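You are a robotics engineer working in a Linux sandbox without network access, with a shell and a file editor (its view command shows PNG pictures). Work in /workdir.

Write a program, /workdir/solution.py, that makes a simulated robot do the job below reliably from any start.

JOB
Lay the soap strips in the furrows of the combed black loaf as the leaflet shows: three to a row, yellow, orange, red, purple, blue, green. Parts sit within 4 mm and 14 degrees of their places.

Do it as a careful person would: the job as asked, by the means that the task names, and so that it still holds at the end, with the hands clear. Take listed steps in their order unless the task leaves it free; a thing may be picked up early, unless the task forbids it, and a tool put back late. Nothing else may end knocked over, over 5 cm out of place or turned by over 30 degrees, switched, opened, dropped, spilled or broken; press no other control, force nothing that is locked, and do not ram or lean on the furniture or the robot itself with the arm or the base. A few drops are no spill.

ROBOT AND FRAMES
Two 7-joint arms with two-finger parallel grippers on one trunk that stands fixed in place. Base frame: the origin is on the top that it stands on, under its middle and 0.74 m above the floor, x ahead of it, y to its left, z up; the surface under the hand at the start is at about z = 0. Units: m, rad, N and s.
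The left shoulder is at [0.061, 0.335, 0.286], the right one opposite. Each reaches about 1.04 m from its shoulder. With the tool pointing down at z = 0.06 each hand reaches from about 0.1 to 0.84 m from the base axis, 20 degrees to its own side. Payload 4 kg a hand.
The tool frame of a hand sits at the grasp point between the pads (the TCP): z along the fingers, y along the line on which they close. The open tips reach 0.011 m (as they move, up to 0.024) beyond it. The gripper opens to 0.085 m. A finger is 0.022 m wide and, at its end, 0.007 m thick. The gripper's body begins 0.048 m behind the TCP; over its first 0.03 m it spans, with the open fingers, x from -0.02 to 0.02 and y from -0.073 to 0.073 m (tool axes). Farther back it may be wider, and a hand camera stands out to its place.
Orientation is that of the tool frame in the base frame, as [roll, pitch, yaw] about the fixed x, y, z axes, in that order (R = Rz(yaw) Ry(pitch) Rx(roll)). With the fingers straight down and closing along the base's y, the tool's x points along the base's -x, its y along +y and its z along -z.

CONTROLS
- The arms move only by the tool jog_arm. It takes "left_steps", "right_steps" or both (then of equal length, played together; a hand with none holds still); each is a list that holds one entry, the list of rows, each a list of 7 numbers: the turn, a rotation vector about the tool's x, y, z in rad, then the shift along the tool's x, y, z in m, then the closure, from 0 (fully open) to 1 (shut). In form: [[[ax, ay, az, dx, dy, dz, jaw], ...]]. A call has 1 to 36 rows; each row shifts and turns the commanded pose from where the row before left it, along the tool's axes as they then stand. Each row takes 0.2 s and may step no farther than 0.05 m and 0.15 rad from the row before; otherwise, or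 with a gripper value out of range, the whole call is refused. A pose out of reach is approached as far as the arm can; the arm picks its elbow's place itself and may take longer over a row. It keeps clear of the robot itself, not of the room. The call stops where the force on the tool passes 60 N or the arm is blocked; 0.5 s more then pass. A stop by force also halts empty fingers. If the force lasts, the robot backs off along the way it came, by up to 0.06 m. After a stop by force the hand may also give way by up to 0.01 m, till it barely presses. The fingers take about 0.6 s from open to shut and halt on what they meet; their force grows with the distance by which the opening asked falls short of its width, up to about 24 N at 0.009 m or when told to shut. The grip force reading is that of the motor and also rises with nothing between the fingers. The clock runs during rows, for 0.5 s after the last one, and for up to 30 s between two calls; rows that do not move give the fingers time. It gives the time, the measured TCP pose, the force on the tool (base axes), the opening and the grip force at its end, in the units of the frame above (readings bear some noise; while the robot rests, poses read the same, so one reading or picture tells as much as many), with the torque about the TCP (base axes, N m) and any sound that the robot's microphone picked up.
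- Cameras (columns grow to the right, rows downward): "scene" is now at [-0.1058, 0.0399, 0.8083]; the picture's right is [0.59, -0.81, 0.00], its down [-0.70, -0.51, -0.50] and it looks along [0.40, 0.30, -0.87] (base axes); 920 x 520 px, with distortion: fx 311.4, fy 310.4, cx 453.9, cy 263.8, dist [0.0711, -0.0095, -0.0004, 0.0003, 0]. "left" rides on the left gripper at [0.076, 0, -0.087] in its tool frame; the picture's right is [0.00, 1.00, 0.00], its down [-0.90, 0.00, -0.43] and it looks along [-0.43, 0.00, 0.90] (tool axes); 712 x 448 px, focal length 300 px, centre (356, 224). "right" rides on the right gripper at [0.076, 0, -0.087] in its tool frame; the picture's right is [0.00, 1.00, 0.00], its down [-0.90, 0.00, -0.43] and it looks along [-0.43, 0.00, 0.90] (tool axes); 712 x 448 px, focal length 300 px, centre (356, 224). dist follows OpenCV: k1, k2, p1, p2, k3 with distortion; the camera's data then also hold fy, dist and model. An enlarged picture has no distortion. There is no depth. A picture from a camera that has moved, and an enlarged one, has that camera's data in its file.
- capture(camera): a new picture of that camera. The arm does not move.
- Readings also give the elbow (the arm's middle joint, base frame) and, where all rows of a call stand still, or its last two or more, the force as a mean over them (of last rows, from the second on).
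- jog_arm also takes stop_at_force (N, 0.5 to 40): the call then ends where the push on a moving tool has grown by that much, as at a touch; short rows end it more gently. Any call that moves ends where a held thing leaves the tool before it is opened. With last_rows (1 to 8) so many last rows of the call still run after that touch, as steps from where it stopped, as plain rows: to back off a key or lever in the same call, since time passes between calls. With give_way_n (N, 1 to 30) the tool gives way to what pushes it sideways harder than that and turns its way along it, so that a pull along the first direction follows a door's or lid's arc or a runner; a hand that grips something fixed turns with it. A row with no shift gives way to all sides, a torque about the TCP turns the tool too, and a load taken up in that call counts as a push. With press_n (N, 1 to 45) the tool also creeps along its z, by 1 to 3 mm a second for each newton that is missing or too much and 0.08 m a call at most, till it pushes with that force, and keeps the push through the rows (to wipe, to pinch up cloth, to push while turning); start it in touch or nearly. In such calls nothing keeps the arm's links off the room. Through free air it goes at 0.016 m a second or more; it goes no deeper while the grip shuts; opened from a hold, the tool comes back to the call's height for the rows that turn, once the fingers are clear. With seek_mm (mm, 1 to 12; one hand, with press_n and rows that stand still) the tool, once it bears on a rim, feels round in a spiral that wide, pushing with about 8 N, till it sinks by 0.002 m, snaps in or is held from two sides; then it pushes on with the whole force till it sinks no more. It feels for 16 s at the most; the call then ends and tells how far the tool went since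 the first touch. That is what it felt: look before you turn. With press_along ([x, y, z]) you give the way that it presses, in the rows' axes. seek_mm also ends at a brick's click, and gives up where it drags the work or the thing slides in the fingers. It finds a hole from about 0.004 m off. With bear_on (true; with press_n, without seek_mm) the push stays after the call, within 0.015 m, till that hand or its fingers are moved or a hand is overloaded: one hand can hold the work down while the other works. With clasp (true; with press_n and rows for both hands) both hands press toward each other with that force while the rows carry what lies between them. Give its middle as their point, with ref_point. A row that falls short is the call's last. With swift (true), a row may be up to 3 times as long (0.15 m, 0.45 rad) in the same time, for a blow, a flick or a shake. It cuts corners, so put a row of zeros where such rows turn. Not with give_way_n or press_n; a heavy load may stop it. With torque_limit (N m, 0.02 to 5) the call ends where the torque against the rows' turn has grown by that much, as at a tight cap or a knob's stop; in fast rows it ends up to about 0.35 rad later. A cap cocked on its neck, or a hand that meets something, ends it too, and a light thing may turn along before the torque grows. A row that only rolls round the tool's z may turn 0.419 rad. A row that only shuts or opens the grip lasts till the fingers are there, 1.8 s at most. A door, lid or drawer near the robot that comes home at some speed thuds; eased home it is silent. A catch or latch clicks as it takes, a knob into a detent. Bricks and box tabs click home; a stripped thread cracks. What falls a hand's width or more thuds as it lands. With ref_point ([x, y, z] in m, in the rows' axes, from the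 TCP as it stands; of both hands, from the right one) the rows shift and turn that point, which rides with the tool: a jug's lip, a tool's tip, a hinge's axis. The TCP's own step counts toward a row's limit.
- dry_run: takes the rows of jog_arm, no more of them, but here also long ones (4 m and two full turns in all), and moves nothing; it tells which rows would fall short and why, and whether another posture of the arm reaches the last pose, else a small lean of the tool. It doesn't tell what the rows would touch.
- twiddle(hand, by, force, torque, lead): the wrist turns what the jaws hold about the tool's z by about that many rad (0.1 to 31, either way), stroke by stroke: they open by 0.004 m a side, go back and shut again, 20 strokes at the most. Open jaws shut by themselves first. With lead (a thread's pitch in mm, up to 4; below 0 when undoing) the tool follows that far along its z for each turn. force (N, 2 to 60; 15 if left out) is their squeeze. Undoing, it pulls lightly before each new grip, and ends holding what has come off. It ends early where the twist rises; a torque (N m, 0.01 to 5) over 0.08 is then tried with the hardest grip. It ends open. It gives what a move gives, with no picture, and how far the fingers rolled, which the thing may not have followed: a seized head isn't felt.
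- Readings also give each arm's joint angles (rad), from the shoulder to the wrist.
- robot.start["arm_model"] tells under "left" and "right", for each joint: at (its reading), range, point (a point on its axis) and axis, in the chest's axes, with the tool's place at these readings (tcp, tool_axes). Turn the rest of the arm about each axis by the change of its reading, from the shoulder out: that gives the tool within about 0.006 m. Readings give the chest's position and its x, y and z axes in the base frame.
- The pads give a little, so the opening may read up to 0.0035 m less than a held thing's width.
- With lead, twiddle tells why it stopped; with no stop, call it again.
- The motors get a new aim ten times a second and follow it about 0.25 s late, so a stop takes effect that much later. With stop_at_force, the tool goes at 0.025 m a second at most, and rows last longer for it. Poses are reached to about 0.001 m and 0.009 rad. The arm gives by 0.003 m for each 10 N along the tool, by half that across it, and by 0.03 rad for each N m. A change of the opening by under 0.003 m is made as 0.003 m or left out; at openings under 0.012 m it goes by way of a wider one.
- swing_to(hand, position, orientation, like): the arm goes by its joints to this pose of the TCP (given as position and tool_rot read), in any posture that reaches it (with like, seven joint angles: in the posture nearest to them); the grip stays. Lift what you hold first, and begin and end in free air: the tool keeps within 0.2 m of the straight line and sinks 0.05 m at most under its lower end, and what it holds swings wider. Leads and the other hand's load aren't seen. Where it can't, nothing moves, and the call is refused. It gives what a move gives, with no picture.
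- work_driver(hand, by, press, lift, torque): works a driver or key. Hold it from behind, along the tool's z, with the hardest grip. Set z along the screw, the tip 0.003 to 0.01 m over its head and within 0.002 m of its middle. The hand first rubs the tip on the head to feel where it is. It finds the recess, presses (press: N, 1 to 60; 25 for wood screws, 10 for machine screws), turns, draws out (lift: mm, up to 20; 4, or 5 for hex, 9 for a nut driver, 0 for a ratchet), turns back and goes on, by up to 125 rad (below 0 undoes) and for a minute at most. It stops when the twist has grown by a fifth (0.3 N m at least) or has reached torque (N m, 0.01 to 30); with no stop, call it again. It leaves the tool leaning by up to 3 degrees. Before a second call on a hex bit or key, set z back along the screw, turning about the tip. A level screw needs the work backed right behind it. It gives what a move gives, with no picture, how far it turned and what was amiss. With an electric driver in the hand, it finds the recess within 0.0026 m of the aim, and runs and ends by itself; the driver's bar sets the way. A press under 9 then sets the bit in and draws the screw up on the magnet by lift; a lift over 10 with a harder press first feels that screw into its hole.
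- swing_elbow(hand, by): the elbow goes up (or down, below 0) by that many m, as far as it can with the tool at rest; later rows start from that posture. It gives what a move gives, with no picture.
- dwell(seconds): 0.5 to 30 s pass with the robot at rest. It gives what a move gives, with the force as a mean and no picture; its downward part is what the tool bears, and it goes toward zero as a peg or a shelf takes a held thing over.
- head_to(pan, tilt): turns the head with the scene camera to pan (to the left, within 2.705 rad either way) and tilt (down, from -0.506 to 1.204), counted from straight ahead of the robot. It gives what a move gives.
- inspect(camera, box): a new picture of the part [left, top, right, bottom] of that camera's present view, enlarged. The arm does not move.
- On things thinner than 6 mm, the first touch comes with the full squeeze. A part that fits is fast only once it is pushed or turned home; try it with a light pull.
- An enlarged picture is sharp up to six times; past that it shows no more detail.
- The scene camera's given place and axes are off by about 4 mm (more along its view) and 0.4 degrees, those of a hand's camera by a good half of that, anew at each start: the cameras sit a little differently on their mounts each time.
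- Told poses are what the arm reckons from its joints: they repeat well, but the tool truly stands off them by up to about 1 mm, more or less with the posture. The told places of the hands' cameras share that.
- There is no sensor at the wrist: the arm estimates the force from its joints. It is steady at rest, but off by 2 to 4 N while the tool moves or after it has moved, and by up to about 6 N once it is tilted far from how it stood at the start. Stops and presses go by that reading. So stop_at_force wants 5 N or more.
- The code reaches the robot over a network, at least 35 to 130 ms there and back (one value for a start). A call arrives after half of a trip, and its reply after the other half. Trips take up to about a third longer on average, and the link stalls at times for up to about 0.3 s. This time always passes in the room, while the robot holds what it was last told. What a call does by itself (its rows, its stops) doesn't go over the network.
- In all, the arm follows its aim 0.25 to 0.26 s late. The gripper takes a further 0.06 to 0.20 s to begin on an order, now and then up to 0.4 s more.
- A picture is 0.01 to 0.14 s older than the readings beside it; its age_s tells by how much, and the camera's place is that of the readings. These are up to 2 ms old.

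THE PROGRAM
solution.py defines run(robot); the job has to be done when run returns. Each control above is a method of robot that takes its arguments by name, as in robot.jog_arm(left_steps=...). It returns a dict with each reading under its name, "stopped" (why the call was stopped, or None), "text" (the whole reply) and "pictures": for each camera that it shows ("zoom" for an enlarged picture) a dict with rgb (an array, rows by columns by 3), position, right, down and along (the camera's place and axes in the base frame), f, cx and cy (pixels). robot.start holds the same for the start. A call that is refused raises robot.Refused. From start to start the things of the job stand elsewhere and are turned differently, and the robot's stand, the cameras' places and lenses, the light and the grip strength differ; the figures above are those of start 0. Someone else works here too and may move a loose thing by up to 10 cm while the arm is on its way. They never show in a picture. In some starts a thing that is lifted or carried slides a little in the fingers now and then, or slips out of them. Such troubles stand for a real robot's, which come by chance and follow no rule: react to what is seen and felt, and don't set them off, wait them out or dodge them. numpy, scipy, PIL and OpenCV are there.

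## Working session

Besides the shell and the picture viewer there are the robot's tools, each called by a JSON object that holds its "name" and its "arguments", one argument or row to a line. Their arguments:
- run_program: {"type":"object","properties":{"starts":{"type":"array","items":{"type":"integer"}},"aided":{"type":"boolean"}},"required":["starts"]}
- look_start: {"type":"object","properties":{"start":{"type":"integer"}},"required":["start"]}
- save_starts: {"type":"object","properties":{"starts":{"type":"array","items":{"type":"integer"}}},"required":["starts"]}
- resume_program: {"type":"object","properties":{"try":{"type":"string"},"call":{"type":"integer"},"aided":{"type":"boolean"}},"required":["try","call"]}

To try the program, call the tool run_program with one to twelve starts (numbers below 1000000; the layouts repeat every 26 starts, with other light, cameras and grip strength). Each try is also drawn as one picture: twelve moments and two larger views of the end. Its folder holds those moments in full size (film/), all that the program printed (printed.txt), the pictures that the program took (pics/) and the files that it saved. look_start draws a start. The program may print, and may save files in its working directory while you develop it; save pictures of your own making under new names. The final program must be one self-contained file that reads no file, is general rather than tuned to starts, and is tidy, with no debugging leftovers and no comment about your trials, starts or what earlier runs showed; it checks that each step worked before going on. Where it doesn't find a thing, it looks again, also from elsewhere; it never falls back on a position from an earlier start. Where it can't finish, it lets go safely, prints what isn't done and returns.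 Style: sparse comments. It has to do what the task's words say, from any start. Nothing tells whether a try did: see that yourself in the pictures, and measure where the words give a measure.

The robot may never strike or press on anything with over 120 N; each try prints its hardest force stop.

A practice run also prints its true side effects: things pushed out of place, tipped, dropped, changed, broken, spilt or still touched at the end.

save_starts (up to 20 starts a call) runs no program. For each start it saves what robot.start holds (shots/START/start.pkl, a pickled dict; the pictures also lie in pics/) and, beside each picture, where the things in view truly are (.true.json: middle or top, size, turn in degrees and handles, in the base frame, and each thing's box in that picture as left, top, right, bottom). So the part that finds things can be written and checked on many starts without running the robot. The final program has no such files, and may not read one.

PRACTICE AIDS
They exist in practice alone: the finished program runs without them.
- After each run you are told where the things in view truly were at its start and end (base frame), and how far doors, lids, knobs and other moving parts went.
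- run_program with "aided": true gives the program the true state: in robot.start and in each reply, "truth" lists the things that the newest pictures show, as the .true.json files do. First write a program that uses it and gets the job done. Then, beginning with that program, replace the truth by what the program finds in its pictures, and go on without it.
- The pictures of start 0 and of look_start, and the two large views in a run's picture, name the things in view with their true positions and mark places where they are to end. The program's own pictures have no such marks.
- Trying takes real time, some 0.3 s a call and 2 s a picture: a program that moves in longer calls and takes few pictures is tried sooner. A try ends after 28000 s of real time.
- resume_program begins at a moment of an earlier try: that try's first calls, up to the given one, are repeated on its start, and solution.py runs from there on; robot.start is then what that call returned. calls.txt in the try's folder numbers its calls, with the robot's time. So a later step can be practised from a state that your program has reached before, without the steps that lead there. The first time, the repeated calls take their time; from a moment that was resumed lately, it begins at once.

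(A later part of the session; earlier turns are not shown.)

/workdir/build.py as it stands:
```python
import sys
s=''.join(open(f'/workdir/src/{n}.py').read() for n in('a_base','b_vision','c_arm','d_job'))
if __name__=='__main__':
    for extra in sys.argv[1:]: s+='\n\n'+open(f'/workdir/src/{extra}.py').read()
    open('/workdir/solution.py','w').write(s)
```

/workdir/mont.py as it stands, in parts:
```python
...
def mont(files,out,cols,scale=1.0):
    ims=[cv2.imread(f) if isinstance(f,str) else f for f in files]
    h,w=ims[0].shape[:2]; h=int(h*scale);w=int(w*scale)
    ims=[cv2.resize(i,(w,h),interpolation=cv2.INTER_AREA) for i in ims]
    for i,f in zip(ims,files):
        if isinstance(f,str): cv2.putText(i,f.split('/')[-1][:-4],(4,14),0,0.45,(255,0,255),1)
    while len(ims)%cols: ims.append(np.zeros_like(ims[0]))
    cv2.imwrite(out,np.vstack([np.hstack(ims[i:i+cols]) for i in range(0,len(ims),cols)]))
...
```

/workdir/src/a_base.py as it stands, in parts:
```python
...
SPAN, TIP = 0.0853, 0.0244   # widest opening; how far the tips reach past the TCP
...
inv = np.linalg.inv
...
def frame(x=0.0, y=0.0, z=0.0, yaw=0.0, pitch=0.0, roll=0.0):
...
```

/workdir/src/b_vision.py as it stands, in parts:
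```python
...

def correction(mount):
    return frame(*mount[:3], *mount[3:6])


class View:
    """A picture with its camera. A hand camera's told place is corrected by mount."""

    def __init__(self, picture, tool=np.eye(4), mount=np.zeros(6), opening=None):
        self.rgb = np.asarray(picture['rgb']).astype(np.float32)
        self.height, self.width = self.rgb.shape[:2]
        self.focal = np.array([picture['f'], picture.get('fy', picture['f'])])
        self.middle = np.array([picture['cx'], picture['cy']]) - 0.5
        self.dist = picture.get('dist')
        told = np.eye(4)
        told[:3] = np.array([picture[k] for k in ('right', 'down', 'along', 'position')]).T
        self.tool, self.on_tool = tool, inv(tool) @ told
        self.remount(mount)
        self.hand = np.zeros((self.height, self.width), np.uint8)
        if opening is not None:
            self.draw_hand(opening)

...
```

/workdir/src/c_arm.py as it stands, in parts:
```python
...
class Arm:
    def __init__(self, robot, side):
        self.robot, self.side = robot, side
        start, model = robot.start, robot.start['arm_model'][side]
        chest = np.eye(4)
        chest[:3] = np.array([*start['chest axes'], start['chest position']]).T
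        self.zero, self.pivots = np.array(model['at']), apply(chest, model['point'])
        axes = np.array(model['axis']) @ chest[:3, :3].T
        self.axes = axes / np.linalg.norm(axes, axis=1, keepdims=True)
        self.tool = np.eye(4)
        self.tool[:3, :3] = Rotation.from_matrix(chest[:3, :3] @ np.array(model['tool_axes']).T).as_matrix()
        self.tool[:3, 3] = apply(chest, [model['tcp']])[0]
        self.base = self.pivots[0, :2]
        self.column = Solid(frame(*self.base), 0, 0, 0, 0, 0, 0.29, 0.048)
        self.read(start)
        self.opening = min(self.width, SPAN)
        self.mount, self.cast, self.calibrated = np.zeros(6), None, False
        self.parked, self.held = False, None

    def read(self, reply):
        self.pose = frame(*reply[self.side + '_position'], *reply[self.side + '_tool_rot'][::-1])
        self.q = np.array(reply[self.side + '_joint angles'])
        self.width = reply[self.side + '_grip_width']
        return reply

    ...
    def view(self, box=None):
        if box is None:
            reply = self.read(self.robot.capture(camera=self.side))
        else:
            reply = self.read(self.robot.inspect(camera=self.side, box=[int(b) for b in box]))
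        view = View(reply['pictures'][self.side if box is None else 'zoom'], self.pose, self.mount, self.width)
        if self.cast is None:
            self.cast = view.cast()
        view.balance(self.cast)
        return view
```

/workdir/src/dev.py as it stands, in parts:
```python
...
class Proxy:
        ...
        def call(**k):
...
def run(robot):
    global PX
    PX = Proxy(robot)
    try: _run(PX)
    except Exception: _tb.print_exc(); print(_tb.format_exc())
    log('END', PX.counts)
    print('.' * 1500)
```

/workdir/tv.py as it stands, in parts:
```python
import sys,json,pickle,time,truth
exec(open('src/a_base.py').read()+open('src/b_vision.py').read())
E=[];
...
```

```bash
cd /workdir && python - <<'EOF'
import re
p='src/b_vision.py'; s=open(p).read()
s=s.replace('''def correction(mount):
    return frame(*mount[:3], *mount[3:6])

''','''def correction(mount):
    return frame(*mount[:3], *mount[3:6])


def camera_pose(picture):
    T = frame(*picture['position'])
    T[:3, :3] = Rotation.from_matrix(np.array([picture[k] for k in ('right', 'down', 'along')]).T).as_matrix()
    return T

''')
s=s.replace('''        told = np.eye(4)
        told[:3] = np.array([picture[k] for k in ('right', 'down', 'along', 'position')]).T
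        self.tool, self.on_tool = tool, inv(tool) @ told
''','''        self.tool, self.on_tool = tool, inv(tool) @ camera_pose(picture)
''')
open(p,'w').write(s)
p='src/c_arm.py'; s=open(p).read()
s=s.replace('''        self.opening = min(self.width, SPAN)
''','''        self.camera = inv(self.pose) @ camera_pose(start['pictures'][side])
        self.opening = min(self.width, SPAN)
''')
s=s.replace('''            reply = self.read(self.robot.capture(camera=self.side))
        else:
            reply = self.read(self.robot.inspect(camera=self.side, box=[int(b) for b in box]))
        view = View(reply['pictures'][self.side if box is None else 'zoom'], self.pose, self.mount, self.width)
''','''            picture = self.robot.capture(camera=self.side)['pictures'][self.side]
            self.pose = camera_pose(picture) @ inv(self.camera)
        else:
            picture = self.robot.inspect(camera=self.side, box=[int(b) for b in box])['pictures']['zoom']
        view = View(picture, self.pose, self.mount, self.width)
''')
open(p,'w').write(s)
p='src/dev.py'; s=open(p).read()
s=s.replace("    except Exception: _tb.print_exc(); print(_tb.format_exc())","    except Exception: print(_tb.format_exc())")
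s=s.replace("    print('.' * 1500)\n","")
open(p,'w').write(s)
EOF
python build.py dev
```

```text
(no output)
```

{"name": "run_program", "arguments": {
  "starts": [1],
  "aided": true
}}

```text
start 1: the program ran to its end; ended at 1339 s after 1112 calls; force stops 0; side effects: none; picture: runs/019_start1/film.png
truly, at the start (base frame, m): yellow soap strip middle [0.247, 0.063, 0.007], turned 4.0 degrees; yellow soap strip middle [0.166, 0.355, 0.007], turned 175.0 degrees; yellow soap strip middle [0.31, 0.358, 0.007], turned 69.0 degrees; orange soap strip middle [0.134, -0.043, 0.007], turned -82.0 degrees; orange soap strip middle [0.245, -0.072, 0.007], turned -8.0 degrees; orange soap strip middle [0.38, -0.15, 0.007], turned -5.0 degrees; red soap strip middle [0.144, -0.173, 0.007], turned 29.0 degrees; red soap strip middle [0.157, 0.091, 0.007], turned -86.0 degrees; red soap strip middle [0.242, -0.016, 0.007], turned 2.0 degrees; purple soap strip middle [0.261, 0.28, 0.007], turned -85.0 degrees; purple soap strip middle [0.441, 0.318, 0.007], turned 158.0 degrees; purple soap strip middle [0.236, 0.026, 0.007], turned 0.0 degrees; blue soap strip middle [0.261, 0.181, 0.007], turned -12.0 degrees; blue soap strip middle [0.254, -0.152, 0.007], turned -7.0 degrees; blue soap strip middle [0.462, -0.207, 0.007], turned 149.0 degrees; green soap strip middle [0.205, -0.241, 0.007], turned -18.0 degrees
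truly, at the end (base frame, m): yellow soap strip middle [0.427, 0.179, 0.099], turned -89.0 degrees; yellow soap strip middle [0.428, 0.081, 0.099], turned -89.0 degrees; yellow soap strip middle [0.429, -0.019, 0.099], turned 91.0 degrees; orange soap strip middle [0.413, 0.083, 0.099], turned -89.0 degrees; orange soap strip middle [0.414, -0.015, 0.099], turned -89.0 degrees; orange soap strip middle [0.412, 0.179, 0.099], turned 91.0 degrees; red soap strip middle [0.399, -0.019, 0.099], turned 91.0 degrees; red soap strip middle [0.399, 0.082, 0.099], turned -90.0 degrees; red soap strip middle [0.397, 0.179, 0.099], turned 91.0 degrees; purple soap strip middle [0.385, 0.082, 0.1], turned -90.0 degrees; purple soap strip middle [0.382, 0.18, 0.099], turned 91.0 degrees; purple soap strip middle [0.384, -0.019, 0.099], turned 91.0 degrees; blue soap strip middle [0.449, 0.349, 0.007], turned 150.0 degrees; blue soap strip middle [0.37, -0.018, 0.099], turned 91.0 degrees; blue soap strip middle [0.369, 0.081, 0.099], turned 90.0 degrees; green soap strip middle [0.355, -0.019, 0.099], turned 91.0 degrees
 <left direct=True gap=30 w=0.0129 at=0.000 p=0 r=0> held [-0.0008 -0.0008] q [ 0.042  0.532 -1.143  2.267  0.724  0.778  0.923]
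[1035 1226.7  52.7] lay <left direct=True gap=30 w=0.0129 at=0.000 p=0 r=0> (5, 1)
[1048 1240.2  52.9]   judge (5, 1) [ 1.4392 -0.2948] -0.7 err 0.36 fill 0.87 true [0.355, -0.019, 0.099] yaw 91.0 tilt 0 seat [0.3548 0.0795]
[1048 1240.2  52.9]   -> True
[1048 1240.2  52.9] pick green(0.137,0.183,160)
[1048 1240.2  52.9] park left
[1058 1259.1  53.3]   -> <right direct=True gap=30 w=0.0129 at=0.000 p=0 r=0> held [-0.0009 -0.0005] q [ 1.829  0.761  0.71   1.527 -0.545  1.063 -1.346]
[1058 1259.1  53.3] lay <right direct=True gap=30 w=0.0129 at=0.000 p=0 r=0> (5, 2)
[1062 1263.7  53.4]   -> False
[1062 1263.7  53.4] set_down <right direct=True gap=30 w=0.0129 at=0.000 p=0 r=0>
[1069 1272.2  53.9] pick green(0.240,0.139,120)
[1077 1280.5  54.2]   -> <right direct=True gap=22 w=0.0129 at=0.000 p=0 r=0> held [-0.0007 -0.0007] q [ 1.716  0.777  0.878  1.606 -0.658  1.075 -1.709]
[1077 1280.5  54.2] lay <right direct=True gap=22 w=0.0129 at=0.000 p=0 r=0> (5, 2)
[1079 1282.8  54.2]    STOP stopped in row 8 (right hand): the held thing left the tool; the commanded pose is now the measured one
[1079 1282.8  54.2]    SOUND heard: thud
[1079 1282.8  54.2]   lay TROUBLE right arm stopped: stopped in row 8 (right hand): the held thing left the tool; the commanded pose is now the measured one
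right arm stopped: stopped in row 8 (right hand): the held thing left the tool; the commanded pose is now the measured one
[1079 1282.8  54.2] recover
[1082 1286.4  54.6] pick green(0.294,0.154,104)
[1082 1286.4  54.6] drag green(0.294,0.154,104)
[1082 1286.4  57.1] look_at green(0.294,0.154,104) list
[1085 1292.1  57.4]   -> None 
[1085 1292.1  57.6] pick green(0.295,0.154,104)
[1085 1292.1  57.7] drag green(0.295,0.154,104)
[1093 1313.7  60.5]   -> None 
[1093 1313.7  60.6] pick green(0.265,0.171,104)
[1101 1323.8  60.9]   -> <right direct=True gap=13 w=0.0133 at=0.000 p=0 r=-10> held [ 0.0001 -0.001 ] q [ 1.463  0.654  0.262  1.604 -0.014  0.806  0.557]
[1101 1323.8  60.9] lay <right direct=True gap=13 w=0.0133 at=0.000 p=0 r=-10> (5, 2)
[1110 1332.2  61.1]   judge (5, 2) [-0.3678  0.5073] -0.4 err 0.19 fill 0.94 true [0.355, -0.019, 0.099] yaw 91.0 tilt 0 seat [0.3527 0.1788]
[1110 1332.2  61.1]   -> True
[1110 1332.2  61.1] park right
not done: blue strip 3 is not in its furrow
[1112 1339.0  61.2] END {'dry_run': 186, 'jog_arm': 680, 'capture': 246}
```

```bash
cd /workdir; cut -c1-220 runs/019_start1/printed.txt | head -230
```

```text
[   0    0.0   1.5] calibrate left
[   0    0.0   1.5] park right
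[  20   25.9   2.0]   mould [0.3897 0.0806] 0.27 mount [-0.0005 -0.0024 -0.002   0.0026  0.0021  0.002 ] cast [1.0546 1.0232 0.9224] views 6
[  20   25.9   3.4] survey
[  23   33.2   6.0]   known 18 seen 0.56 True yellow(0.247,0.062,4) red(0.157,0.089,94) purple(0.236,0.026,-180) green(0.137,0.182,160) purple(0.260,0.278,95) green(0.256,0.117,-179) blue(0.261,0.179,167) green(0.205,-0.
[  23   33.2   6.6] pick yellow(0.310,0.359,70)
[  31   44.7   7.0]   -> <left direct=True gap=30 w=0.0129 at=0.000 p=0 r=5> held [-0.001  -0.0009] q [-0.117  0.274 -0.08   2.285  0.099  0.665  1.881]
[  31   44.7   7.0] lay <left direct=True gap=30 w=0.0129 at=0.000 p=0 r=5> (0, 0)
[  45   59.1   7.1]   judge (0, 0) [-1.2336 -0.2561] 0.3 err 0.45 fill 0.90 true [0.426, -0.019, 0.099] yaw 90.0 tilt 0 seat [ 0.4268 -0.0175]
[  45   59.1   7.1]   -> True
[  45   59.1   7.2] calibrate right
[  45   59.1   7.2] park left
[  66   88.6   7.7]   mould [0.3891 0.0817] 0.37 mount [ 0.0008 -0.0008  0.0004 -0.0048  0.004  -0.0023] cast [1.0324 1.0288 0.9382] views 6
[  66   88.6   7.7] pick yellow(0.166,0.355,175)
[  67   88.6   7.7]    dry: right hand would fall short: row 13 (row 13: the arm would meet the other arm; short by 0.023 m and 0.07 rad; another posture of the arm reaches the last pose)
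[  68   88.6   7.8]    dry: right hand would fall short: row 12, 13 (row 12: the arm would meet the other arm; short by 0.015 m and 0.052 rad; another posture of the arm reaches the last pose)
[  69   88.6   7.8]    dry: right hand would fall short: row 12, 13 (row 12: the arm would meet the other arm; short by 0.033 m and 0.122 rad; another posture of the arm reaches the last pose)
[  70   88.6   7.9]    dry: right hand would fall short: row 13 (row 13: the arm would meet the other arm; short by 0.018 m and 0.052 rad; another posture of the arm reaches the last pose)
[  71   88.6   7.9]    dry: right hand would fall short: row 17, 18, 19, 20, 22, 23, 24 (row 17: the arm would meet the other arm; short by 0.018 m and 0.0 rad; another posture of the arm reaches the last pose)
[  72   88.6   7.9]    dry: right hand would fall short: row 26, 27, 28, 29, 31, 32, 33 (row 26: the arm would meet the other arm; short by 0.018 m and 0.0 rad; another posture of the arm reaches the last pose)
[  80  100.6   8.2]   -> <right direct=True gap=17 w=0.0133 at=-0.023 p=0 r=-10> held [-0.0227 -0.0002] q [ 1.665  0.974  0.691  1.073 -0.667  1.119 -1.093]
[  80  100.6   8.2] lay <right direct=True gap=17 w=0.0133 at=-0.023 p=0 r=-10> (0, 1)
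[  81  100.6   8.3]    dry: right hand would fall short: row 7 (row 7: the arm would meet the other arm; short by 0.031 m and 0.0 rad; another posture of the arm reaches the last pose)
[  82  100.6   8.3]    dry: right hand would fall short: row 5, 6 (row 5: the arm would meet the other arm; short by 0.031 m and 0.0 rad; another posture of the arm reaches the last pose)
[  83  100.6   8.4]    dry: right hand would fall short: row 7 (row 7: the arm would meet the other arm; short by 0.031 m and 0.0 rad; another posture of the arm reaches the last pose)
[  84  100.6   8.4]    dry: right hand would fall short: row 5, 6 (row 5: the arm would meet the other arm; short by 0.031 m and 0.0 rad; another posture of the arm reaches the last pose)
[  84  100.6   8.4]   -> False
[  84  100.6   8.4] set_down <right direct=True gap=17 w=0.0133 at=-0.023 p=0 r=-10>
[  85  100.6   8.6]    dry: right hand would fall short: row 7 (row 7: the arm would meet the other arm; short by 0.031 m and 0.0 rad; another posture of the arm reaches the last pose)
[  86  100.6   8.6]    dry: right hand would fall short: row 5, 6 (row 5: the arm would meet the other arm; short by 0.031 m and 0.0 rad; another posture of the arm reaches the last pose)
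[  87  100.6   8.7]    dry: right hand would fall short: row 7 (row 7: the arm would meet the other arm; short by 0.031 m and 0.0 rad; another posture of the arm reaches the last pose)
[  88  100.6   8.7]    dry: right hand would fall short: row 5, 6 (row 5: the arm would meet the other arm; short by 0.031 m and 0.0 rad; another posture of the arm reaches the last pose)
[  89  100.6   8.8]    dry: right hand would fall short: row 7 (row 7: the arm would meet the other arm; short by 0.031 m and 0.0 rad; another posture of the arm reaches the last pose)
[  90  100.6   8.8]    dry: right hand would fall short: row 5, 6 (row 5: the arm would meet the other arm; short by 0.031 m and 0.0 rad; another posture of the arm reaches the last pose)
[  91  100.6   8.9]    dry: right hand would fall short: row 7 (row 7: the arm would meet the other arm; short by 0.031 m and 0.0 rad; another posture of the arm reaches the last pose)
[  92  100.6   8.9]    dry: right hand would fall short: row 5, 6 (row 5: the arm would meet the other arm; short by 0.031 m and 0.0 rad; another posture of the arm reaches the last pose)
[  93  100.6   9.1]    dry: right hand would fall short: row 7 (row 7: the arm would meet the other arm; short by 0.031 m and 0.0 rad; another posture of the arm reaches the last pose)
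[  94  100.6   9.1]    dry: right hand would fall short: row 5, 6 (row 5: the arm would meet the other arm; short by 0.031 m and 0.0 rad; another posture of the arm reaches the last pose)
[  95  100.6   9.2]    dry: right hand would fall short: row 7 (row 7: the arm would meet the other arm; short by 0.031 m and 0.0 rad; another posture of the arm reaches the last pose)
[  96  100.6   9.2]    dry: right hand would fall short: row 5, 6 (row 5: the arm would meet the other arm; short by 0.031 m and 0.0 rad; another posture of the arm reaches the last pose)
[  97  100.6   9.5]    dry: right hand would fall short: row 7 (row 7: the arm would meet the other arm; short by 0.031 m and 0.0 rad; another posture of the arm reaches the last pose)
[  98  100.6   9.5]    dry: right hand would fall short: row 5, 6 (row 5: the arm would meet the other arm; short by 0.031 m and 0.0 rad; another posture of the arm reaches the last pose)
[  99  100.6   9.6]    dry: right hand would fall short: row 7 (row 7: the arm would meet the other arm; short by 0.031 m and 0.0 rad; another posture of the arm reaches the last pose)
[ 100  100.6   9.6]    dry: right hand would fall short: row 7 (row 7: the arm would meet the other arm; short by 0.031 m and 0.0 rad; another posture of the arm reaches the last pose)
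[ 100  100.6   9.6]   set_down TROUBLE there is no free spot to put a strip down
there is no free spot to put a strip down
[ 100  100.6   9.6] recover
[ 101  106.4   9.6] set_down <..>
[ 108  116.7  10.1] pick yellow(0.180,0.262,31)
[ 116  124.9  10.5]   -> <right direct=True gap=25 w=0.0129 at=0.000 p=0 r=0> held [-0.0012 -0.0009] q [ 1.67   0.918  0.665  1.161 -0.552  1.236 -0.487]
[ 116  124.9  10.5] lay <right direct=True gap=25 w=0.0129 at=0.000 p=0 r=0> (0, 1)
[ 120  130.2  10.6]   -> False
[ 120  130.2  10.6] set_down <right direct=True gap=25 w=0.0129 at=0.000 p=0 r=0>
[ 127  138.8  11.0] pick yellow(0.209,0.261,120)
[ 135  146.9  11.4]   -> <right direct=True gap=17 w=0.0129 at=0.000 p=0 r=0> held [ 0.0002 -0.0009] q [ 1.449  0.874  0.274  1.126 -0.23   1.169  0.927]
[ 135  146.9  11.4] lay <right direct=True gap=17 w=0.0129 at=0.000 p=0 r=0> (0, 1)
[ 147  159.4  11.5]   judge (0, 1) [1.8885 0.5208] 0.5 err 0.30 fill 0.92 true [0.428, 0.081, 0.099] yaw -89.0 tilt 0 seat [0.4271 0.0799]
[ 147  159.4  11.5]   -> True
[ 147  159.4  11.6] pick yellow(0.248,0.063,4)
[ 157  173.8  12.1]   -> <right direct=True gap=4 w=0.0133 at=0.000 p=0 r=-10> held [-0.0002 -0.0005] q [1.215 0.648 0.028 1.6   0.07  1.051 1.979]
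[ 157  173.8  12.1] lay <right direct=True gap=4 w=0.0133 at=0.000 p=0 r=-10> (0, 2)
[ 169  187.4  12.2]   judge (0, 2) [-0.7075  0.9216] -0.1 err 0.24 fill 0.94 true [0.426, 0.179, 0.099] yaw -89.0 tilt 0 seat [0.4262 0.1797]
[ 169  187.4  12.2]   -> True
[ 169  187.4  12.4] pick orange(0.245,-0.073,173)
[ 177  198.2  12.8]   -> <right direct=True gap=19 w=0.0129 at=0.000 p=0 r=0> held [-0.0008 -0.0006] q [ 1.012  0.318  0.082  2.197 -0.038  0.627  2.108]
[ 177  198.2  12.8] lay <right direct=True gap=19 w=0.0129 at=0.000 p=0 r=0> (1, 0)
[ 185  207.7  12.9]   -> False
[ 185  207.7  12.9] set_down <right direct=True gap=19 w=0.0129 at=0.000 p=0 r=0>
[ 188  211.8  13.0]    STOP stopped in row 1 (right hand): the held thing left the tool; the commanded pose is now the measured one
[ 188  211.8  13.0]   set_down TROUBLE right arm stopped: stopped in row 1 (right hand): the held thing left the tool; the commanded pose is now the measured one
right arm stopped: stopped in row 1 (right hand): the held thing left the tool; the commanded pose is now the measured one
[ 188  211.8  13.0] recover
[ 191  215.2  13.5] pick orange(0.210,-0.070,150)
[ 201  225.7  13.9]   -> <right direct=True gap=17 w=0.0129 at=0.000 p=0 r=0> held [-0.0002 -0.0007] q [ 1.166  0.29   0.152  2.25  -0.075  0.607  1.667]
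[ 201  225.7  13.9] lay <right direct=True gap=17 w=0.0129 at=0.000 p=0 r=0> (1, 0)
[ 205  230.9  14.0]   -> False
[ 205  230.9  14.0] set_down <right direct=True gap=17 w=0.0129 at=0.000 p=0 r=0>
[ 212  240.2  14.6] pick orange(0.178,0.230,1)
[ 220  248.2  14.9]   -> <right direct=True gap=20 w=0.0129 at=0.000 p=0 r=0> held [-0.001  -0.0009] q [1.365 0.785 0.    1.293 0.007 1.059 1.787]
[ 220  248.2  14.9] lay <right direct=True gap=20 w=0.0129 at=0.000 p=0 r=0> (1, 0)
[ 230  259.2  15.1]   judge (1, 0) [ 2.4846 -0.3276] 1.1 err 1.08 fill 0.97 true [0.414, -0.015, 0.099] yaw -90.0 tilt 0 seat [ 0.4136 -0.017 ]
[ 230  259.2  15.1]   -> True
[ 230  259.2  15.2] pick orange(0.134,-0.043,98)
[ 238  268.3  15.5]   -> <right direct=True gap=18 w=0.0133 at=0.000 p=0 r=10> held [-0.0007 -0.001 ] q [ 1.326  0.365  0.281  2.166 -0.347  0.766  0.929]
[ 238  268.3  15.5] lay <right direct=True gap=18 w=0.0133 at=0.000 p=0 r=10> (1, 1)
[ 242  273.4  15.6]   -> False
[ 242  273.4  15.6] set_down <right direct=True gap=18 w=0.0133 at=0.000 p=0 r=10>
[ 249  281.7  16.2] pick orange(0.209,0.261,122)
[ 257  289.6  16.5]   -> <right direct=True gap=17 w=0.0129 at=0.000 p=0 r=0> held [ 0.0002 -0.0009] q [ 1.433  0.876  0.241  1.114 -0.199  1.176  0.923]
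[ 257  289.6  16.5] lay <right direct=True gap=17 w=0.0129 at=0.000 p=0 r=0> (1, 1)
[ 268  300.8  16.7]   judge (1, 1) [-0.3173 -0.2807] 0.6 err 0.69 fill 0.98 true [0.412, 0.081, 0.099] yaw -89.0 tilt 0 seat [0.4126 0.0812]
[ 268  300.8  16.7]   -> True
[ 268  300.8  16.9] pick orange(0.381,-0.151,175)
[ 268  300.8  16.9] park right
[ 278  323.4  17.3]   -> <left direct=False gap=10 w=0.0129 at=0.050 p=-48 r=0> held [0.0142 0.    ] q [ 1.794  0.829  0.255  1.859  1.072  0.768 -2.438]
[ 278  323.4  17.3] set_down <left direct=False gap=10 w=0.0129 at=0.050 p=-48 r=0>
[ 285  333.6  17.9] pick orange(0.240,-0.070,30)
[ 293  344.6  18.3]   -> <left direct=True gap=19 w=0.0129 at=-0.023 p=0 r=0> held [ 0.0224 -0.0004] q [ 1.025  0.553 -0.26   1.794  0.192  0.815 -1.904]
[ 293  344.6  18.3] lay <left direct=True gap=19 w=0.0129 at=-0.023 p=0 r=0> (1, 2)
[ 302  353.8  18.5]   judge (1, 2) [-0.584  -1.1317] 0.1 err 0.96 fill 0.94 true [0.412, 0.178, 0.099] yaw 91.0 tilt 0 seat [0.412  0.1786]
[ 302  353.8  18.5]   -> True
[ 302  353.8  18.6] pick red(0.145,-0.173,29)
[ 310  364.2  18.9]   -> <left direct=True gap=22 w=0.0129 at=0.000 p=0 r=0> held [ 0.0005 -0.0008] q [ 1.244  0.684 -0.26   1.536  0.202  0.949 -2.073]
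[ 310  364.2  18.9] lay <left direct=True gap=22 w=0.0129 at=0.000 p=0 r=0> (2, 0)
[ 321  375.7  19.1]   judge (2, 0) [-3.2493 -0.2259] 0.1 err 0.52 fill 0.94 true [0.398, -0.019, 0.099] yaw 91.0 tilt 0 seat [ 0.3995 -0.0185]
[ 321  375.7  19.1]   -> True
[ 321  375.7  19.1] pick red(0.156,0.089,94)
[ 330  385.9  19.5]   -> <left direct=True gap=25 w=0.0129 at=0.000 p=0 r=5> held [ 0.0009 -0.0009] q [ 1.004  0.248 -0.065  2.325 -0.105  0.607 -2.621]
[ 330  385.9  19.5] lay <left direct=True gap=25 w=0.0129 at=0.000 p=0 r=5> (2, 1)
[ 344  399.0  19.6]   judge (2, 1) [ 1.2798 -0.6218] 0.3 err 0.32 fill 0.96 true [0.398, 0.082, 0.099] yaw -89.0 tilt 0 seat [0.3988 0.0799]
[ 344  399.0  19.6]   -> True
[ 344  399.0  19.7] pick red(0.243,-0.017,2)
[ 353  411.7  20.0]   -> <left direct=True gap=7 w=0.0129 at=0.000 p=0 r=0> held [-0.0005 -0.0009] q [ 0.815  0.478 -0.367  1.958  0.244  0.744 -1.361]
[ 353  411.7  20.0] lay <left direct=True gap=7 w=0.0129 at=0.000 p=0 r=0> (2, 2)
[ 364  424.0  20.2]   judge (2, 2) [ 3.0873 -0.1983] -0.3 err 0.27 fill 0.94 true [0.397, 0.179, 0.099] yaw 91.0 tilt 0 seat [0.3977 0.1786]
[ 364  424.0  20.2]   -> True
[ 364  424.0  20.3] pick purple(0.236,0.026,180)
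[ 372  434.2  20.7]   -> <left direct=True gap=13 w=0.0129 at=0.012 p=0 r=0> held [ 0.0103 -0.0004] q [ 0.763  0.403 -0.398  2.1    0.246  0.675 -1.325]
[ 372  434.2  20.7] lay <left direct=True gap=13 w=0.0129 at=0.012 p=0 r=0> (3, 0)
[ 376  440.3  20.8]   -> False
[ 376  440.3  20.8] set_down <left direct=True gap=13 w=0.0129 at=0.012 p=0 r=0>
[ 383  447.9  21.3] pick purple(0.240,0.021,90)
[ 391  455.9  21.6]   -> <left direct=True gap=23 w=0.0129 at=0.000 p=0 r=0> held [ 0.0001 -0.0011] q [ 1.025  0.391 -0.019  2.072  0.009  0.677 -2.613]
[ 391  455.9  21.6] lay <left direct=True gap=23 w=0.0129 at=0.000 p=0 r=0> (3, 0)
[ 400  464.2  21.8]   judge (3, 0) [-1.3189  0.6015] 0.1 err 0.42 fill 0.93 true [0.384, -0.019, 0.099] yaw 91.0 tilt 0 seat [ 0.3849 -0.0179]
[ 400  464.2  21.8]   -> True
[ 400  464.2  21.8] pick purple(0.260,0.281,96)
[ 409  477.0  22.2]   -> <left direct=True gap=12 w=0.0133 at=0.012 p=0 r=10> held [-0.0106 -0.0007] q [ 0.269  0.262  0.194  2.332 -0.127  0.73  -1.649]
[ 409  477.0  22.2] lay <left direct=True gap=12 w=0.0133 at=0.012 p=0 r=10> (3, 1)
[ 422  489.4  22.3]   judge (3, 1) [-0.0762  0.1259] -0.6 err 0.56 fill 1.00 true [0.385, 0.082, 0.1] yaw -90.0 tilt 36 seat [0.3838 0.08  ]
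[ 422  489.4  22.3]   -> True
[ 422  489.4  22.4] pick purple(0.442,0.319,158)
[ 431  502.4  22.7]   -> <left direct=True gap=5 w=0.0133 at=0.012 p=0 r=10> held [-0.0119 -0.0006] q [ 0.108  0.487  0.36   1.951 -0.405  0.869 -2.26 ]
[ 431  502.4  22.7] lay <left direct=True gap=5 w=0.0133 at=0.012 p=0 r=10> (3, 2)
[ 444  516.1  22.9]   judge (3, 2) [-0.6755  0.6428] 0.2 err 0.20 fill 0.95 true [0.382, 0.18, 0.099] yaw 91.0 tilt 0 seat [0.3828 0.1785]
[ 444  516.1  22.9]   -> True
[ 444  516.1  23.0] pick blue(0.255,-0.154,174)
[ 452  526.7  23.3]    STOP stopped in row 5 (left hand): the held thing left the tool; the commanded pose is now the measured one
[ 452  526.7  23.3]   pick TROUBLE left arm stopped: stopped in row 5 (left hand): the held thing left the tool; the commanded pose is now the measured one
left arm stopped: stopped in row 5 (left hand): the held thing left the tool; the commanded pose is now the measured one
[ 452  526.7  23.3] recover
[ 455  530.1  23.6] pick blue(0.253,-0.155,174)
[ 463  538.6  23.9]   -> <left direct=True gap=30 w=0.0129 at=0.000 p=0 r=0> held [-0.001  -0.0009] q [ 1.     0.714 -0.325  1.494  0.257  0.976 -1.292]
[ 463  538.6  23.9] lay <left direct=True gap=30 w=0.0129 at=0.000 p=0 r=0> (4, 0)
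[ 467  544.9  24.0]   -> False
[ 467  544.9  24.0] set_down <left direct=True gap=30 w=0.0129 at=0.000 p=0 r=0>
[ 474  552.5  24.5] pick blue(0.241,0.020,60)
[ 482  560.3  24.8]   -> <left direct=True gap=22 w=0.0129 at=0.000 p=0 r=0> held [ 0.0003 -0.0009] q [ 0.995  0.393 -0.056  2.066  0.033  0.684 -2.107]
[ 482  560.3  24.8] lay <left direct=True gap=22 w=0.0129 at=0.000 p=0 r=0> (4, 0)
[ 493  570.7  25.0]   judge (4, 0) [-0.1152  0.034 ] -0.1 err 0.43 fill 0.96 true [0.37, -0.018, 0.099] yaw 91.0 tilt 0 seat [ 0.3701 -0.0184]
[ 493  570.7  25.0]   -> True
[ 493  570.7  25.1] pick blue(0.464,-0.208,149)
[ 502  583.1  25.4]   -> <left direct=True gap=29 w=0.0129 at=0.000 p=0 r=0> held [-0.     -0.0009] q [ 0.826  1.075 -0.344  0.714  0.309  1.393 -0.513]
[ 502  583.1  25.4] lay <left direct=True gap=29 w=0.0129 at=0.000 p=0 r=0> (4, 1)
[ 506  588.6  25.4]   -> False
[ 506  588.6  25.4] set_down <left direct=True gap=29 w=0.0129 at=0.000 p=0 r=0>
[ 513  597.1  26.0] pick blue(0.239,0.050,30)
[ 521  605.5  26.4]   -> <left direct=True gap=30 w=0.0129 at=0.000 p=0 r=0> held [-0.0008 -0.0006] q [ 0.314  0.531 -0.935  2.126  0.613  0.778  0.967]
[ 521  605.5  26.4] lay <left direct=True gap=30 w=0.0129 at=0.000 p=0 r=0> (4, 1)
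[ 532  617.0  26.6]   judge (4, 1) [1.4862 0.7531] 0.1 err 0.57 fill 0.95 true [0.368, 0.081, 0.099] yaw 91.0 tilt 0 seat [0.3694 0.0794]
[ 532  617.0  26.6]   -> True
[ 532  617.0  26.7] pick blue(0.260,0.180,168)
[ 540  627.7  27.0]   -> <left direct=True gap=22 w=0.0129 at=0.000 p=0 r=-5> held [-0.0007 -0.0009] q [-0.113  0.508 -1.162  2.314  0.74   0.831  1.766]
[ 540  627.7  27.0] lay <left direct=True gap=22 w=0.0129 at=0.000 p=0 r=-5> (4, 2)
[ 544  634.1  27.1]   -> False
[ 544  634.1  27.1] set_down <left direct=True gap=22 w=0.0129 at=0.000 p=0 r=-5>
[ 551  643.3  27.7] pick blue(0.448,0.350,150)
[ 559  651.3  28.0]   -> <left direct=True gap=18 w=0.0129 at=0.000 p=0 r=0> held [-0.001  -0.0008] q [-0.337  0.476 -0.386  1.965  0.262  0.744  0.328]
[ 559  651.3  28.0] lay <left direct=True gap=18 w=0.0129 at=0.000 p=0 r=0> (4, 2)
[ 563  656.6  28.1]   -> False
[ 563  656.6  28.1] set_down <left direct=True gap=18 w=0.0129 at=0.000 p=0 r=0>
[ 570  665.9  28.7] pick blue(0.448,0.350,151)
[ 578  673.8  29.1]   -> <left direct=True gap=18 w=0.0129 at=0.000 p=0 r=0> held [-0.0004 -0.0008] q [-0.365  0.485 -0.421  1.963  0.283  0.747  0.293]
[ 578  673.8  29.1] lay <left direct=True gap=18 w=0.0129 at=0.000 p=0 r=0> (4, 2)
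[ 582  679.1  29.2]   -> False
[ 582  679.1  29.2] set_down <left direct=True gap=18 w=0.0129 at=0.000 p=0 r=0>
[ 589  688.3  29.7] pick blue(0.448,0.350,151)
[ 597  696.5  30.1]   -> <left direct=True gap=18 w=0.0129 at=0.000 p=0 r=0> held [-0.0001 -0.0009] q [-0.368  0.487 -0.429  1.962  0.288  0.75   0.276]
[ 597  696.5  30.1] lay <left direct=True gap=18 w=0.0129 at=0.000 p=0 r=0> (4, 2)
[ 601  701.9  30.1]   -> False
[ 601  701.9  30.1] set_down <left direct=True gap=18 w=0.0129 at=0.000 p=0 r=0>
[ 608  711.4  30.7] pick blue(0.448,0.350,150)
[ 617  720.5  31.1]   -> <left direct=True gap=17 w=0.0129 at=0.000 p=0 r=0> held [-0.0006 -0.0009] q [-0.382  0.492 -0.447  1.96   0.295  0.757  0.291]
[ 617  720.5  31.1] lay <left direct=True gap=17 w=0.0129 at=0.000 p=0 r=0> (4, 2)
[ 621  725.8  31.1]   -> False
[ 621  725.8  31.1] set_down <left direct=True gap=17 w=0.0129 at=0.000 p=0 r=0>
[ 628  734.9  31.7] pick blue(0.449,0.350,150)
[ 636  743.0  32.0]   -> <left direct=True gap=18 w=0.0129 at=0.000 p=0 r=0> held [-0.0002 -0.0009] q [-0.391  0.492 -0.466  1.962  0.323  0.756  0.253]
[ 636  743.0  32.0] lay <left direct=True gap=18 w=0.0129 at=0.000 p=0 r=0> (4, 2)
[ 640  748.3  32.1]   -> False
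[ 640  748.3  32.1] set_down <left direct=True gap=18 w=0.0129 at=0.000 p=0 r=0>
[ 647  757.5  32.7] pick blue(0.448,0.350,150)
[ 656  766.8  33.0]   -> <left direct=True gap=17 w=0.0129 at=0.000 p=0 r=0> held [ 0.0002 -0.0009] q [-0.414  0.503 -0.497  1.957  0.337  0.768  0.246]
[ 656  766.8  33.0] lay <left direct=True gap=17 w=0.0129 at=0.000 p=0 r=0> (4, 2)
[ 660  772.0  33.1]   -> False
[ 660  772.0  33.1] set_down <left direct=True gap=17 w=0.0129 at=0.000 p=0 r=0>
[ 667  781.2  33.7] pick blue(0.448,0.351,150)
[ 675  789.3  34.1]   -> <left direct=True gap=18 w=0.0129 at=0.000 p=0 r=0> held [-0.0003 -0.0009] q [-0.414  0.503 -0.496  1.958  0.342  0.768  0.232]
[ 675  789.3  34.1] lay <left direct=True gap=18 w=0.0129 at=0.000 p=0 r=0> (4, 2)
[ 679  794.6  34.2]   -> False
[ 679  794.6  34.2] set_down <left direct=True gap=18 w=0.0129 at=0.000 p=0 r=0>
[ 686  803.8  34.8] pick blue(0.448,0.350,150)
[ 694  811.7  35.1]   -> <left direct=True gap=17 w=0.0129 at=0.000 p=0 r=0> held [-0.0013 -0.0009] q [-0.435  0.504 -0.52   1.957  0.344  0.764  0.237]
[ 694  811.7  35.1] lay <left direct=True gap=17 w=0.0129 at=0.000 p=0 r=0> (4, 2)
[ 698  817.0  35.2]   -> False
[ 698  817.0  35.2] set_down <left direct=True gap=17 w=0.0129 at=0.000 p=0 r=0>
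[ 705  826.2  35.8] pick blue(0.449,0.349,150)
[ 713  834.1  36.1]   -> <left direct=True gap=17 w=0.0129 at=0.000 p=0 r=0> held [-0.0006 -0.0007] q [-0.44   0.51  -0.534  1.958  0.368  0.766  0.202]
[ 713  834.1  36.1] lay <left direct=True gap=17 w=0.0129 at=0.000 p=0 r=0> (4, 2)
[ 717  839.4  36.2]   -> False
[ 717  839.4  36.2] set_down <left direct=True gap=17 w=0.0129 at=0.000 p=0 r=0>
[ 724  848.5  36.8] pick blue(0.449,0.350,150)
[ 732  856.8  37.1]   -> <left direct=True gap=17 w=0.0129 at=0.000 p=0 r=0> held [ 0.0003 -0.0008] q [-0.452  0.513 -0.548  1.96   0.372  0.768  0.201]
[ 732  856.8  37.1] lay <left direct=True gap=17 w=0.0129 at=0.000 p=0 r=0> (4, 2)
[ 736  862.0  37.2]   -> False
[ 736  862.0  37.2] set_down <left direct=True gap=17 w=0.0129 at=0.000 p=0 r=0>
[ 743  871.1  37.7] pick blue(0.449,0.349,150)
[ 751  879.2  38.1]   -> <left direct=True gap=17 w=0.0129 at=0.000 p=0 r=0> held [-0.0007 -0.0008] q [-0.454  0.517 -0.557  1.955  0.382  0.778  0.208]
[ 751  879.2  38.1] lay <left direct=True gap=17 w=0.0129 at=0.000 p=0 r=0> (4, 2)
[ 755  884.5  38.2]   -> False
[ 755  884.5  38.2] set_down <left direct=True gap=17 w=0.0129 at=0.000 p=0 r=0>
[ 762  893.7  38.7] pick blue(0.450,0.350,150)
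[ 770  901.6  39.1]   -> <left direct=True gap=17 w=0.0129 at=0.000 p=0 r=0> held [-0.0009 -0.0009] q [-0.48   0.527 -0.593  1.951  0.407  0.784  0.175]
[ 770  901.6  39.1] lay <left direct=True gap=17 w=0.0129 at=0.000 p=0 r=0> (4, 2)
[ 774  906.9  39.2]   -> False
[ 774  906.9  39.2] set_down <left direct=True gap=17 w=0.0129 at=0.000 p=0 r=0>
[ 781  916.1  39.7] pick blue(0.449,0.350,150)
[ 789  924.2  40.0]   -> <left direct=True gap=17 w=0.0129 at=0.000 p=0 r=0> held [-0.0002 -0.0008] q [-0.49   0.531 -0.613  1.955  0.421  0.785  0.164]
[ 789  924.2  40.0] lay <left direct=True gap=17 w=0.0129 at=0.000 p=0 r=0> (4, 2)
[ 793  929.5  40.1]   -> False
```

View /workdir/runs/019_start1/film.png

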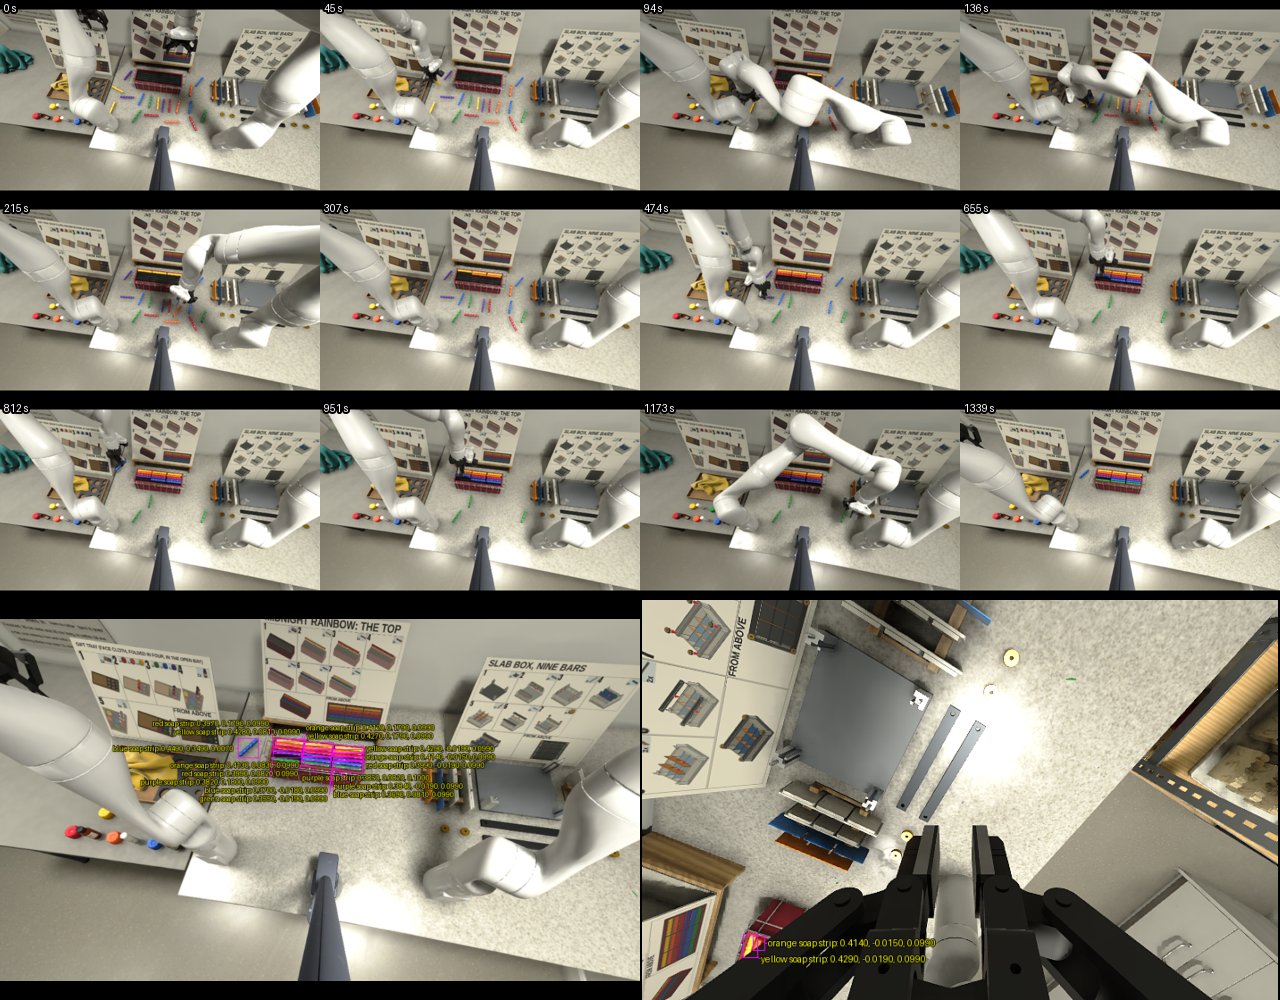

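```bash
cd /workdir && ls runs/019_start1/pics | sed -n 1,400p | grep png | tr '\n' ' ' | cut -c1-1500; echo; sed -n 112,122p runs/019_start1/calls.txt; cat mont.py; sed -n 1,12p geo.py
```

```text
000_left.png 000_right.png 000_scene.png 006_left.png 010_left.png 013_left.png 017_left.png 020_left.png 023_left.png 027_left.png 031_left.png 035_left.png 040_left.png 046_left.png 053_left.png 061_right.png 065_right.png 068_right.png 072_right.png 075_right.png 079_right.png 089_right.png 093_right.png 1008_left.png 1011_left.png 1015_left.png 1019_left.png 1027_left.png 1030_left.png 1034_left.png 1038_left.png 1046_left.png 1050_left.png 1054_left.png 1058_left.png 1062_left.png 1067_left.png 1070_left.png 1074_left.png 1078_left.png 1086_left.png 1089_left.png 1093_left.png 1097_left.png 1103_left.png 1108_left.png 1113_right.png 1117_right.png 1121_right.png 1129_right.png 1132_right.png 1136_right.png 1142_right.png 1145_right.png 1149_right.png 1154_right.png 1157_right.png 1161_right.png 1165_right.png 1168_right.png 1171_right.png 125_right.png 128_right.png 133_right.png 138_right.png 147_right.png 150_right.png 155_right.png 159_right.png 165_right.png 169_right.png 173_right.png 179_right.png 184_right.png 190_right.png 194_right.png 197_right.png 202_right.png 206_right.png 211_right.png 219_right.png 222_right.png 228_right.png 233_right.png 241_right.png 245_right.png 249_right.png 253_right.png 257_right.png 261_right.png 264_right.png 268_right.png 273_right.png 281_right.png 284_right.png 289_right.png 293_right.png 296_right.png 301_right.png 307_left.png 311_left.png 320_left.png 323_left.png 328_left.png 332_left.png 334_left.png 338_left.png 341_left

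112 120.1 s jog_arm
113 121.7 s jog_arm
114 123.2 s jog_arm
115 123.3 s capture
116 124.9 s jog_arm
117 125.0 s dry_run
118 128.7 s jog_arm
119 128.8 s capture
120 130.2 s jog_arm
121 130.4 s dry_run
122 133.0 s jog_arm
import sys,cv2,numpy as np
def mont(files,out,cols,scale=1.0):
    ims=[cv2.imread(f) if isinstance(f,str) else f for f in files]
    h,w=ims[0].shape[:2]; h=int(h*scale);w=int(w*scale)
    ims=[cv2.resize(i,(w,h),interpolation=cv2.INTER_AREA) for i in ims]
    for i,f in zip(ims,files):
        if isinstance(f,str): cv2.putText(i,f.split('/')[-1][:-4],(4,14),0,0.45,(255,0,255),1)
    while len(ims)%cols: ims.append(np.zeros_like(ims[0]))
    cv2.imwrite(out,np.vstack([np.hstack(ims[i:i+cols]) for i in range(0,len(ims),cols)]))
if __name__=='__main__': mont(sys.argv[4:],sys.argv[1],int(sys.argv[2]),float(sys.argv[3]))
import numpy as np, cv2, json, pickle
def load(path):
    p=json.load(open(path+'.json'))
    p={k:(np.array(v) if isinstance(v,list) else v) for k,v in p.items()}
    p['rgb']=cv2.imread(path+'.png')[:,:,::-1].copy()
    return p
def proj(p,P):
    P=np.asarray(P,float); d=P-p['position']
    z=d@p['along']; x=d@p['right']/z; y=d@p['down']/z
    if 'dist' in p and p['dist'] is not None:
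        k1,k2,p1,p2,k3=p['dist']; r2=x*x+y*y; g=1+k1*r2+k2*r2*r2+k3*r2**3
        x,y=x*g+2*p1*x*y+p2*(r2+2*x*x),y*g+p1*(r2+2*y*y)+2*p2*x*y
```

```bash
cd /workdir && cat > pic.py <<'EOF'
# pic.py run call... -> file names of the pictures taken at or just before these calls
import sys,glob,os
def files(run):
    d=glob.glob(f'/workdir/runs/{run}*')[0]
    calls=[int(l.split()[0]) for l in open(d+'/calls.txt') if l.split()[-1] in('capture','inspect','head_to')]
    F=sorted((f for f in glob.glob(d+'/pics/*.png') if not os.path.basename(f).startswith('000')),key=lambda f:int(os.path.basename(f).split('_')[0]))
    return dict(zip(calls,F))
def at(run,c):
    F=files(run); return F[max(k for k in F if k<=c)]
if __name__=='__main__': print(*[at(sys.argv[1],int(c)) for c in sys.argv[2:]])
EOF
python - <<'EOF'
import pic,cv2,mont
ims=[]
for a,b in((116,120),(201,205),(238,242),(372,376),(463,467),(502,506),(540,544),(559,563)):
    for c in(a,b):
        f=pic.at('019',c); im=cv2.imread(f)[60:448,256:456].copy(); cv2.putText(im,str(c),(2,14),0,.5,(255,0,255),1); ims.append(im)
mont.mont(ims,'v/a.png',8,1.0)
EOF
```

```text
(no output)
```

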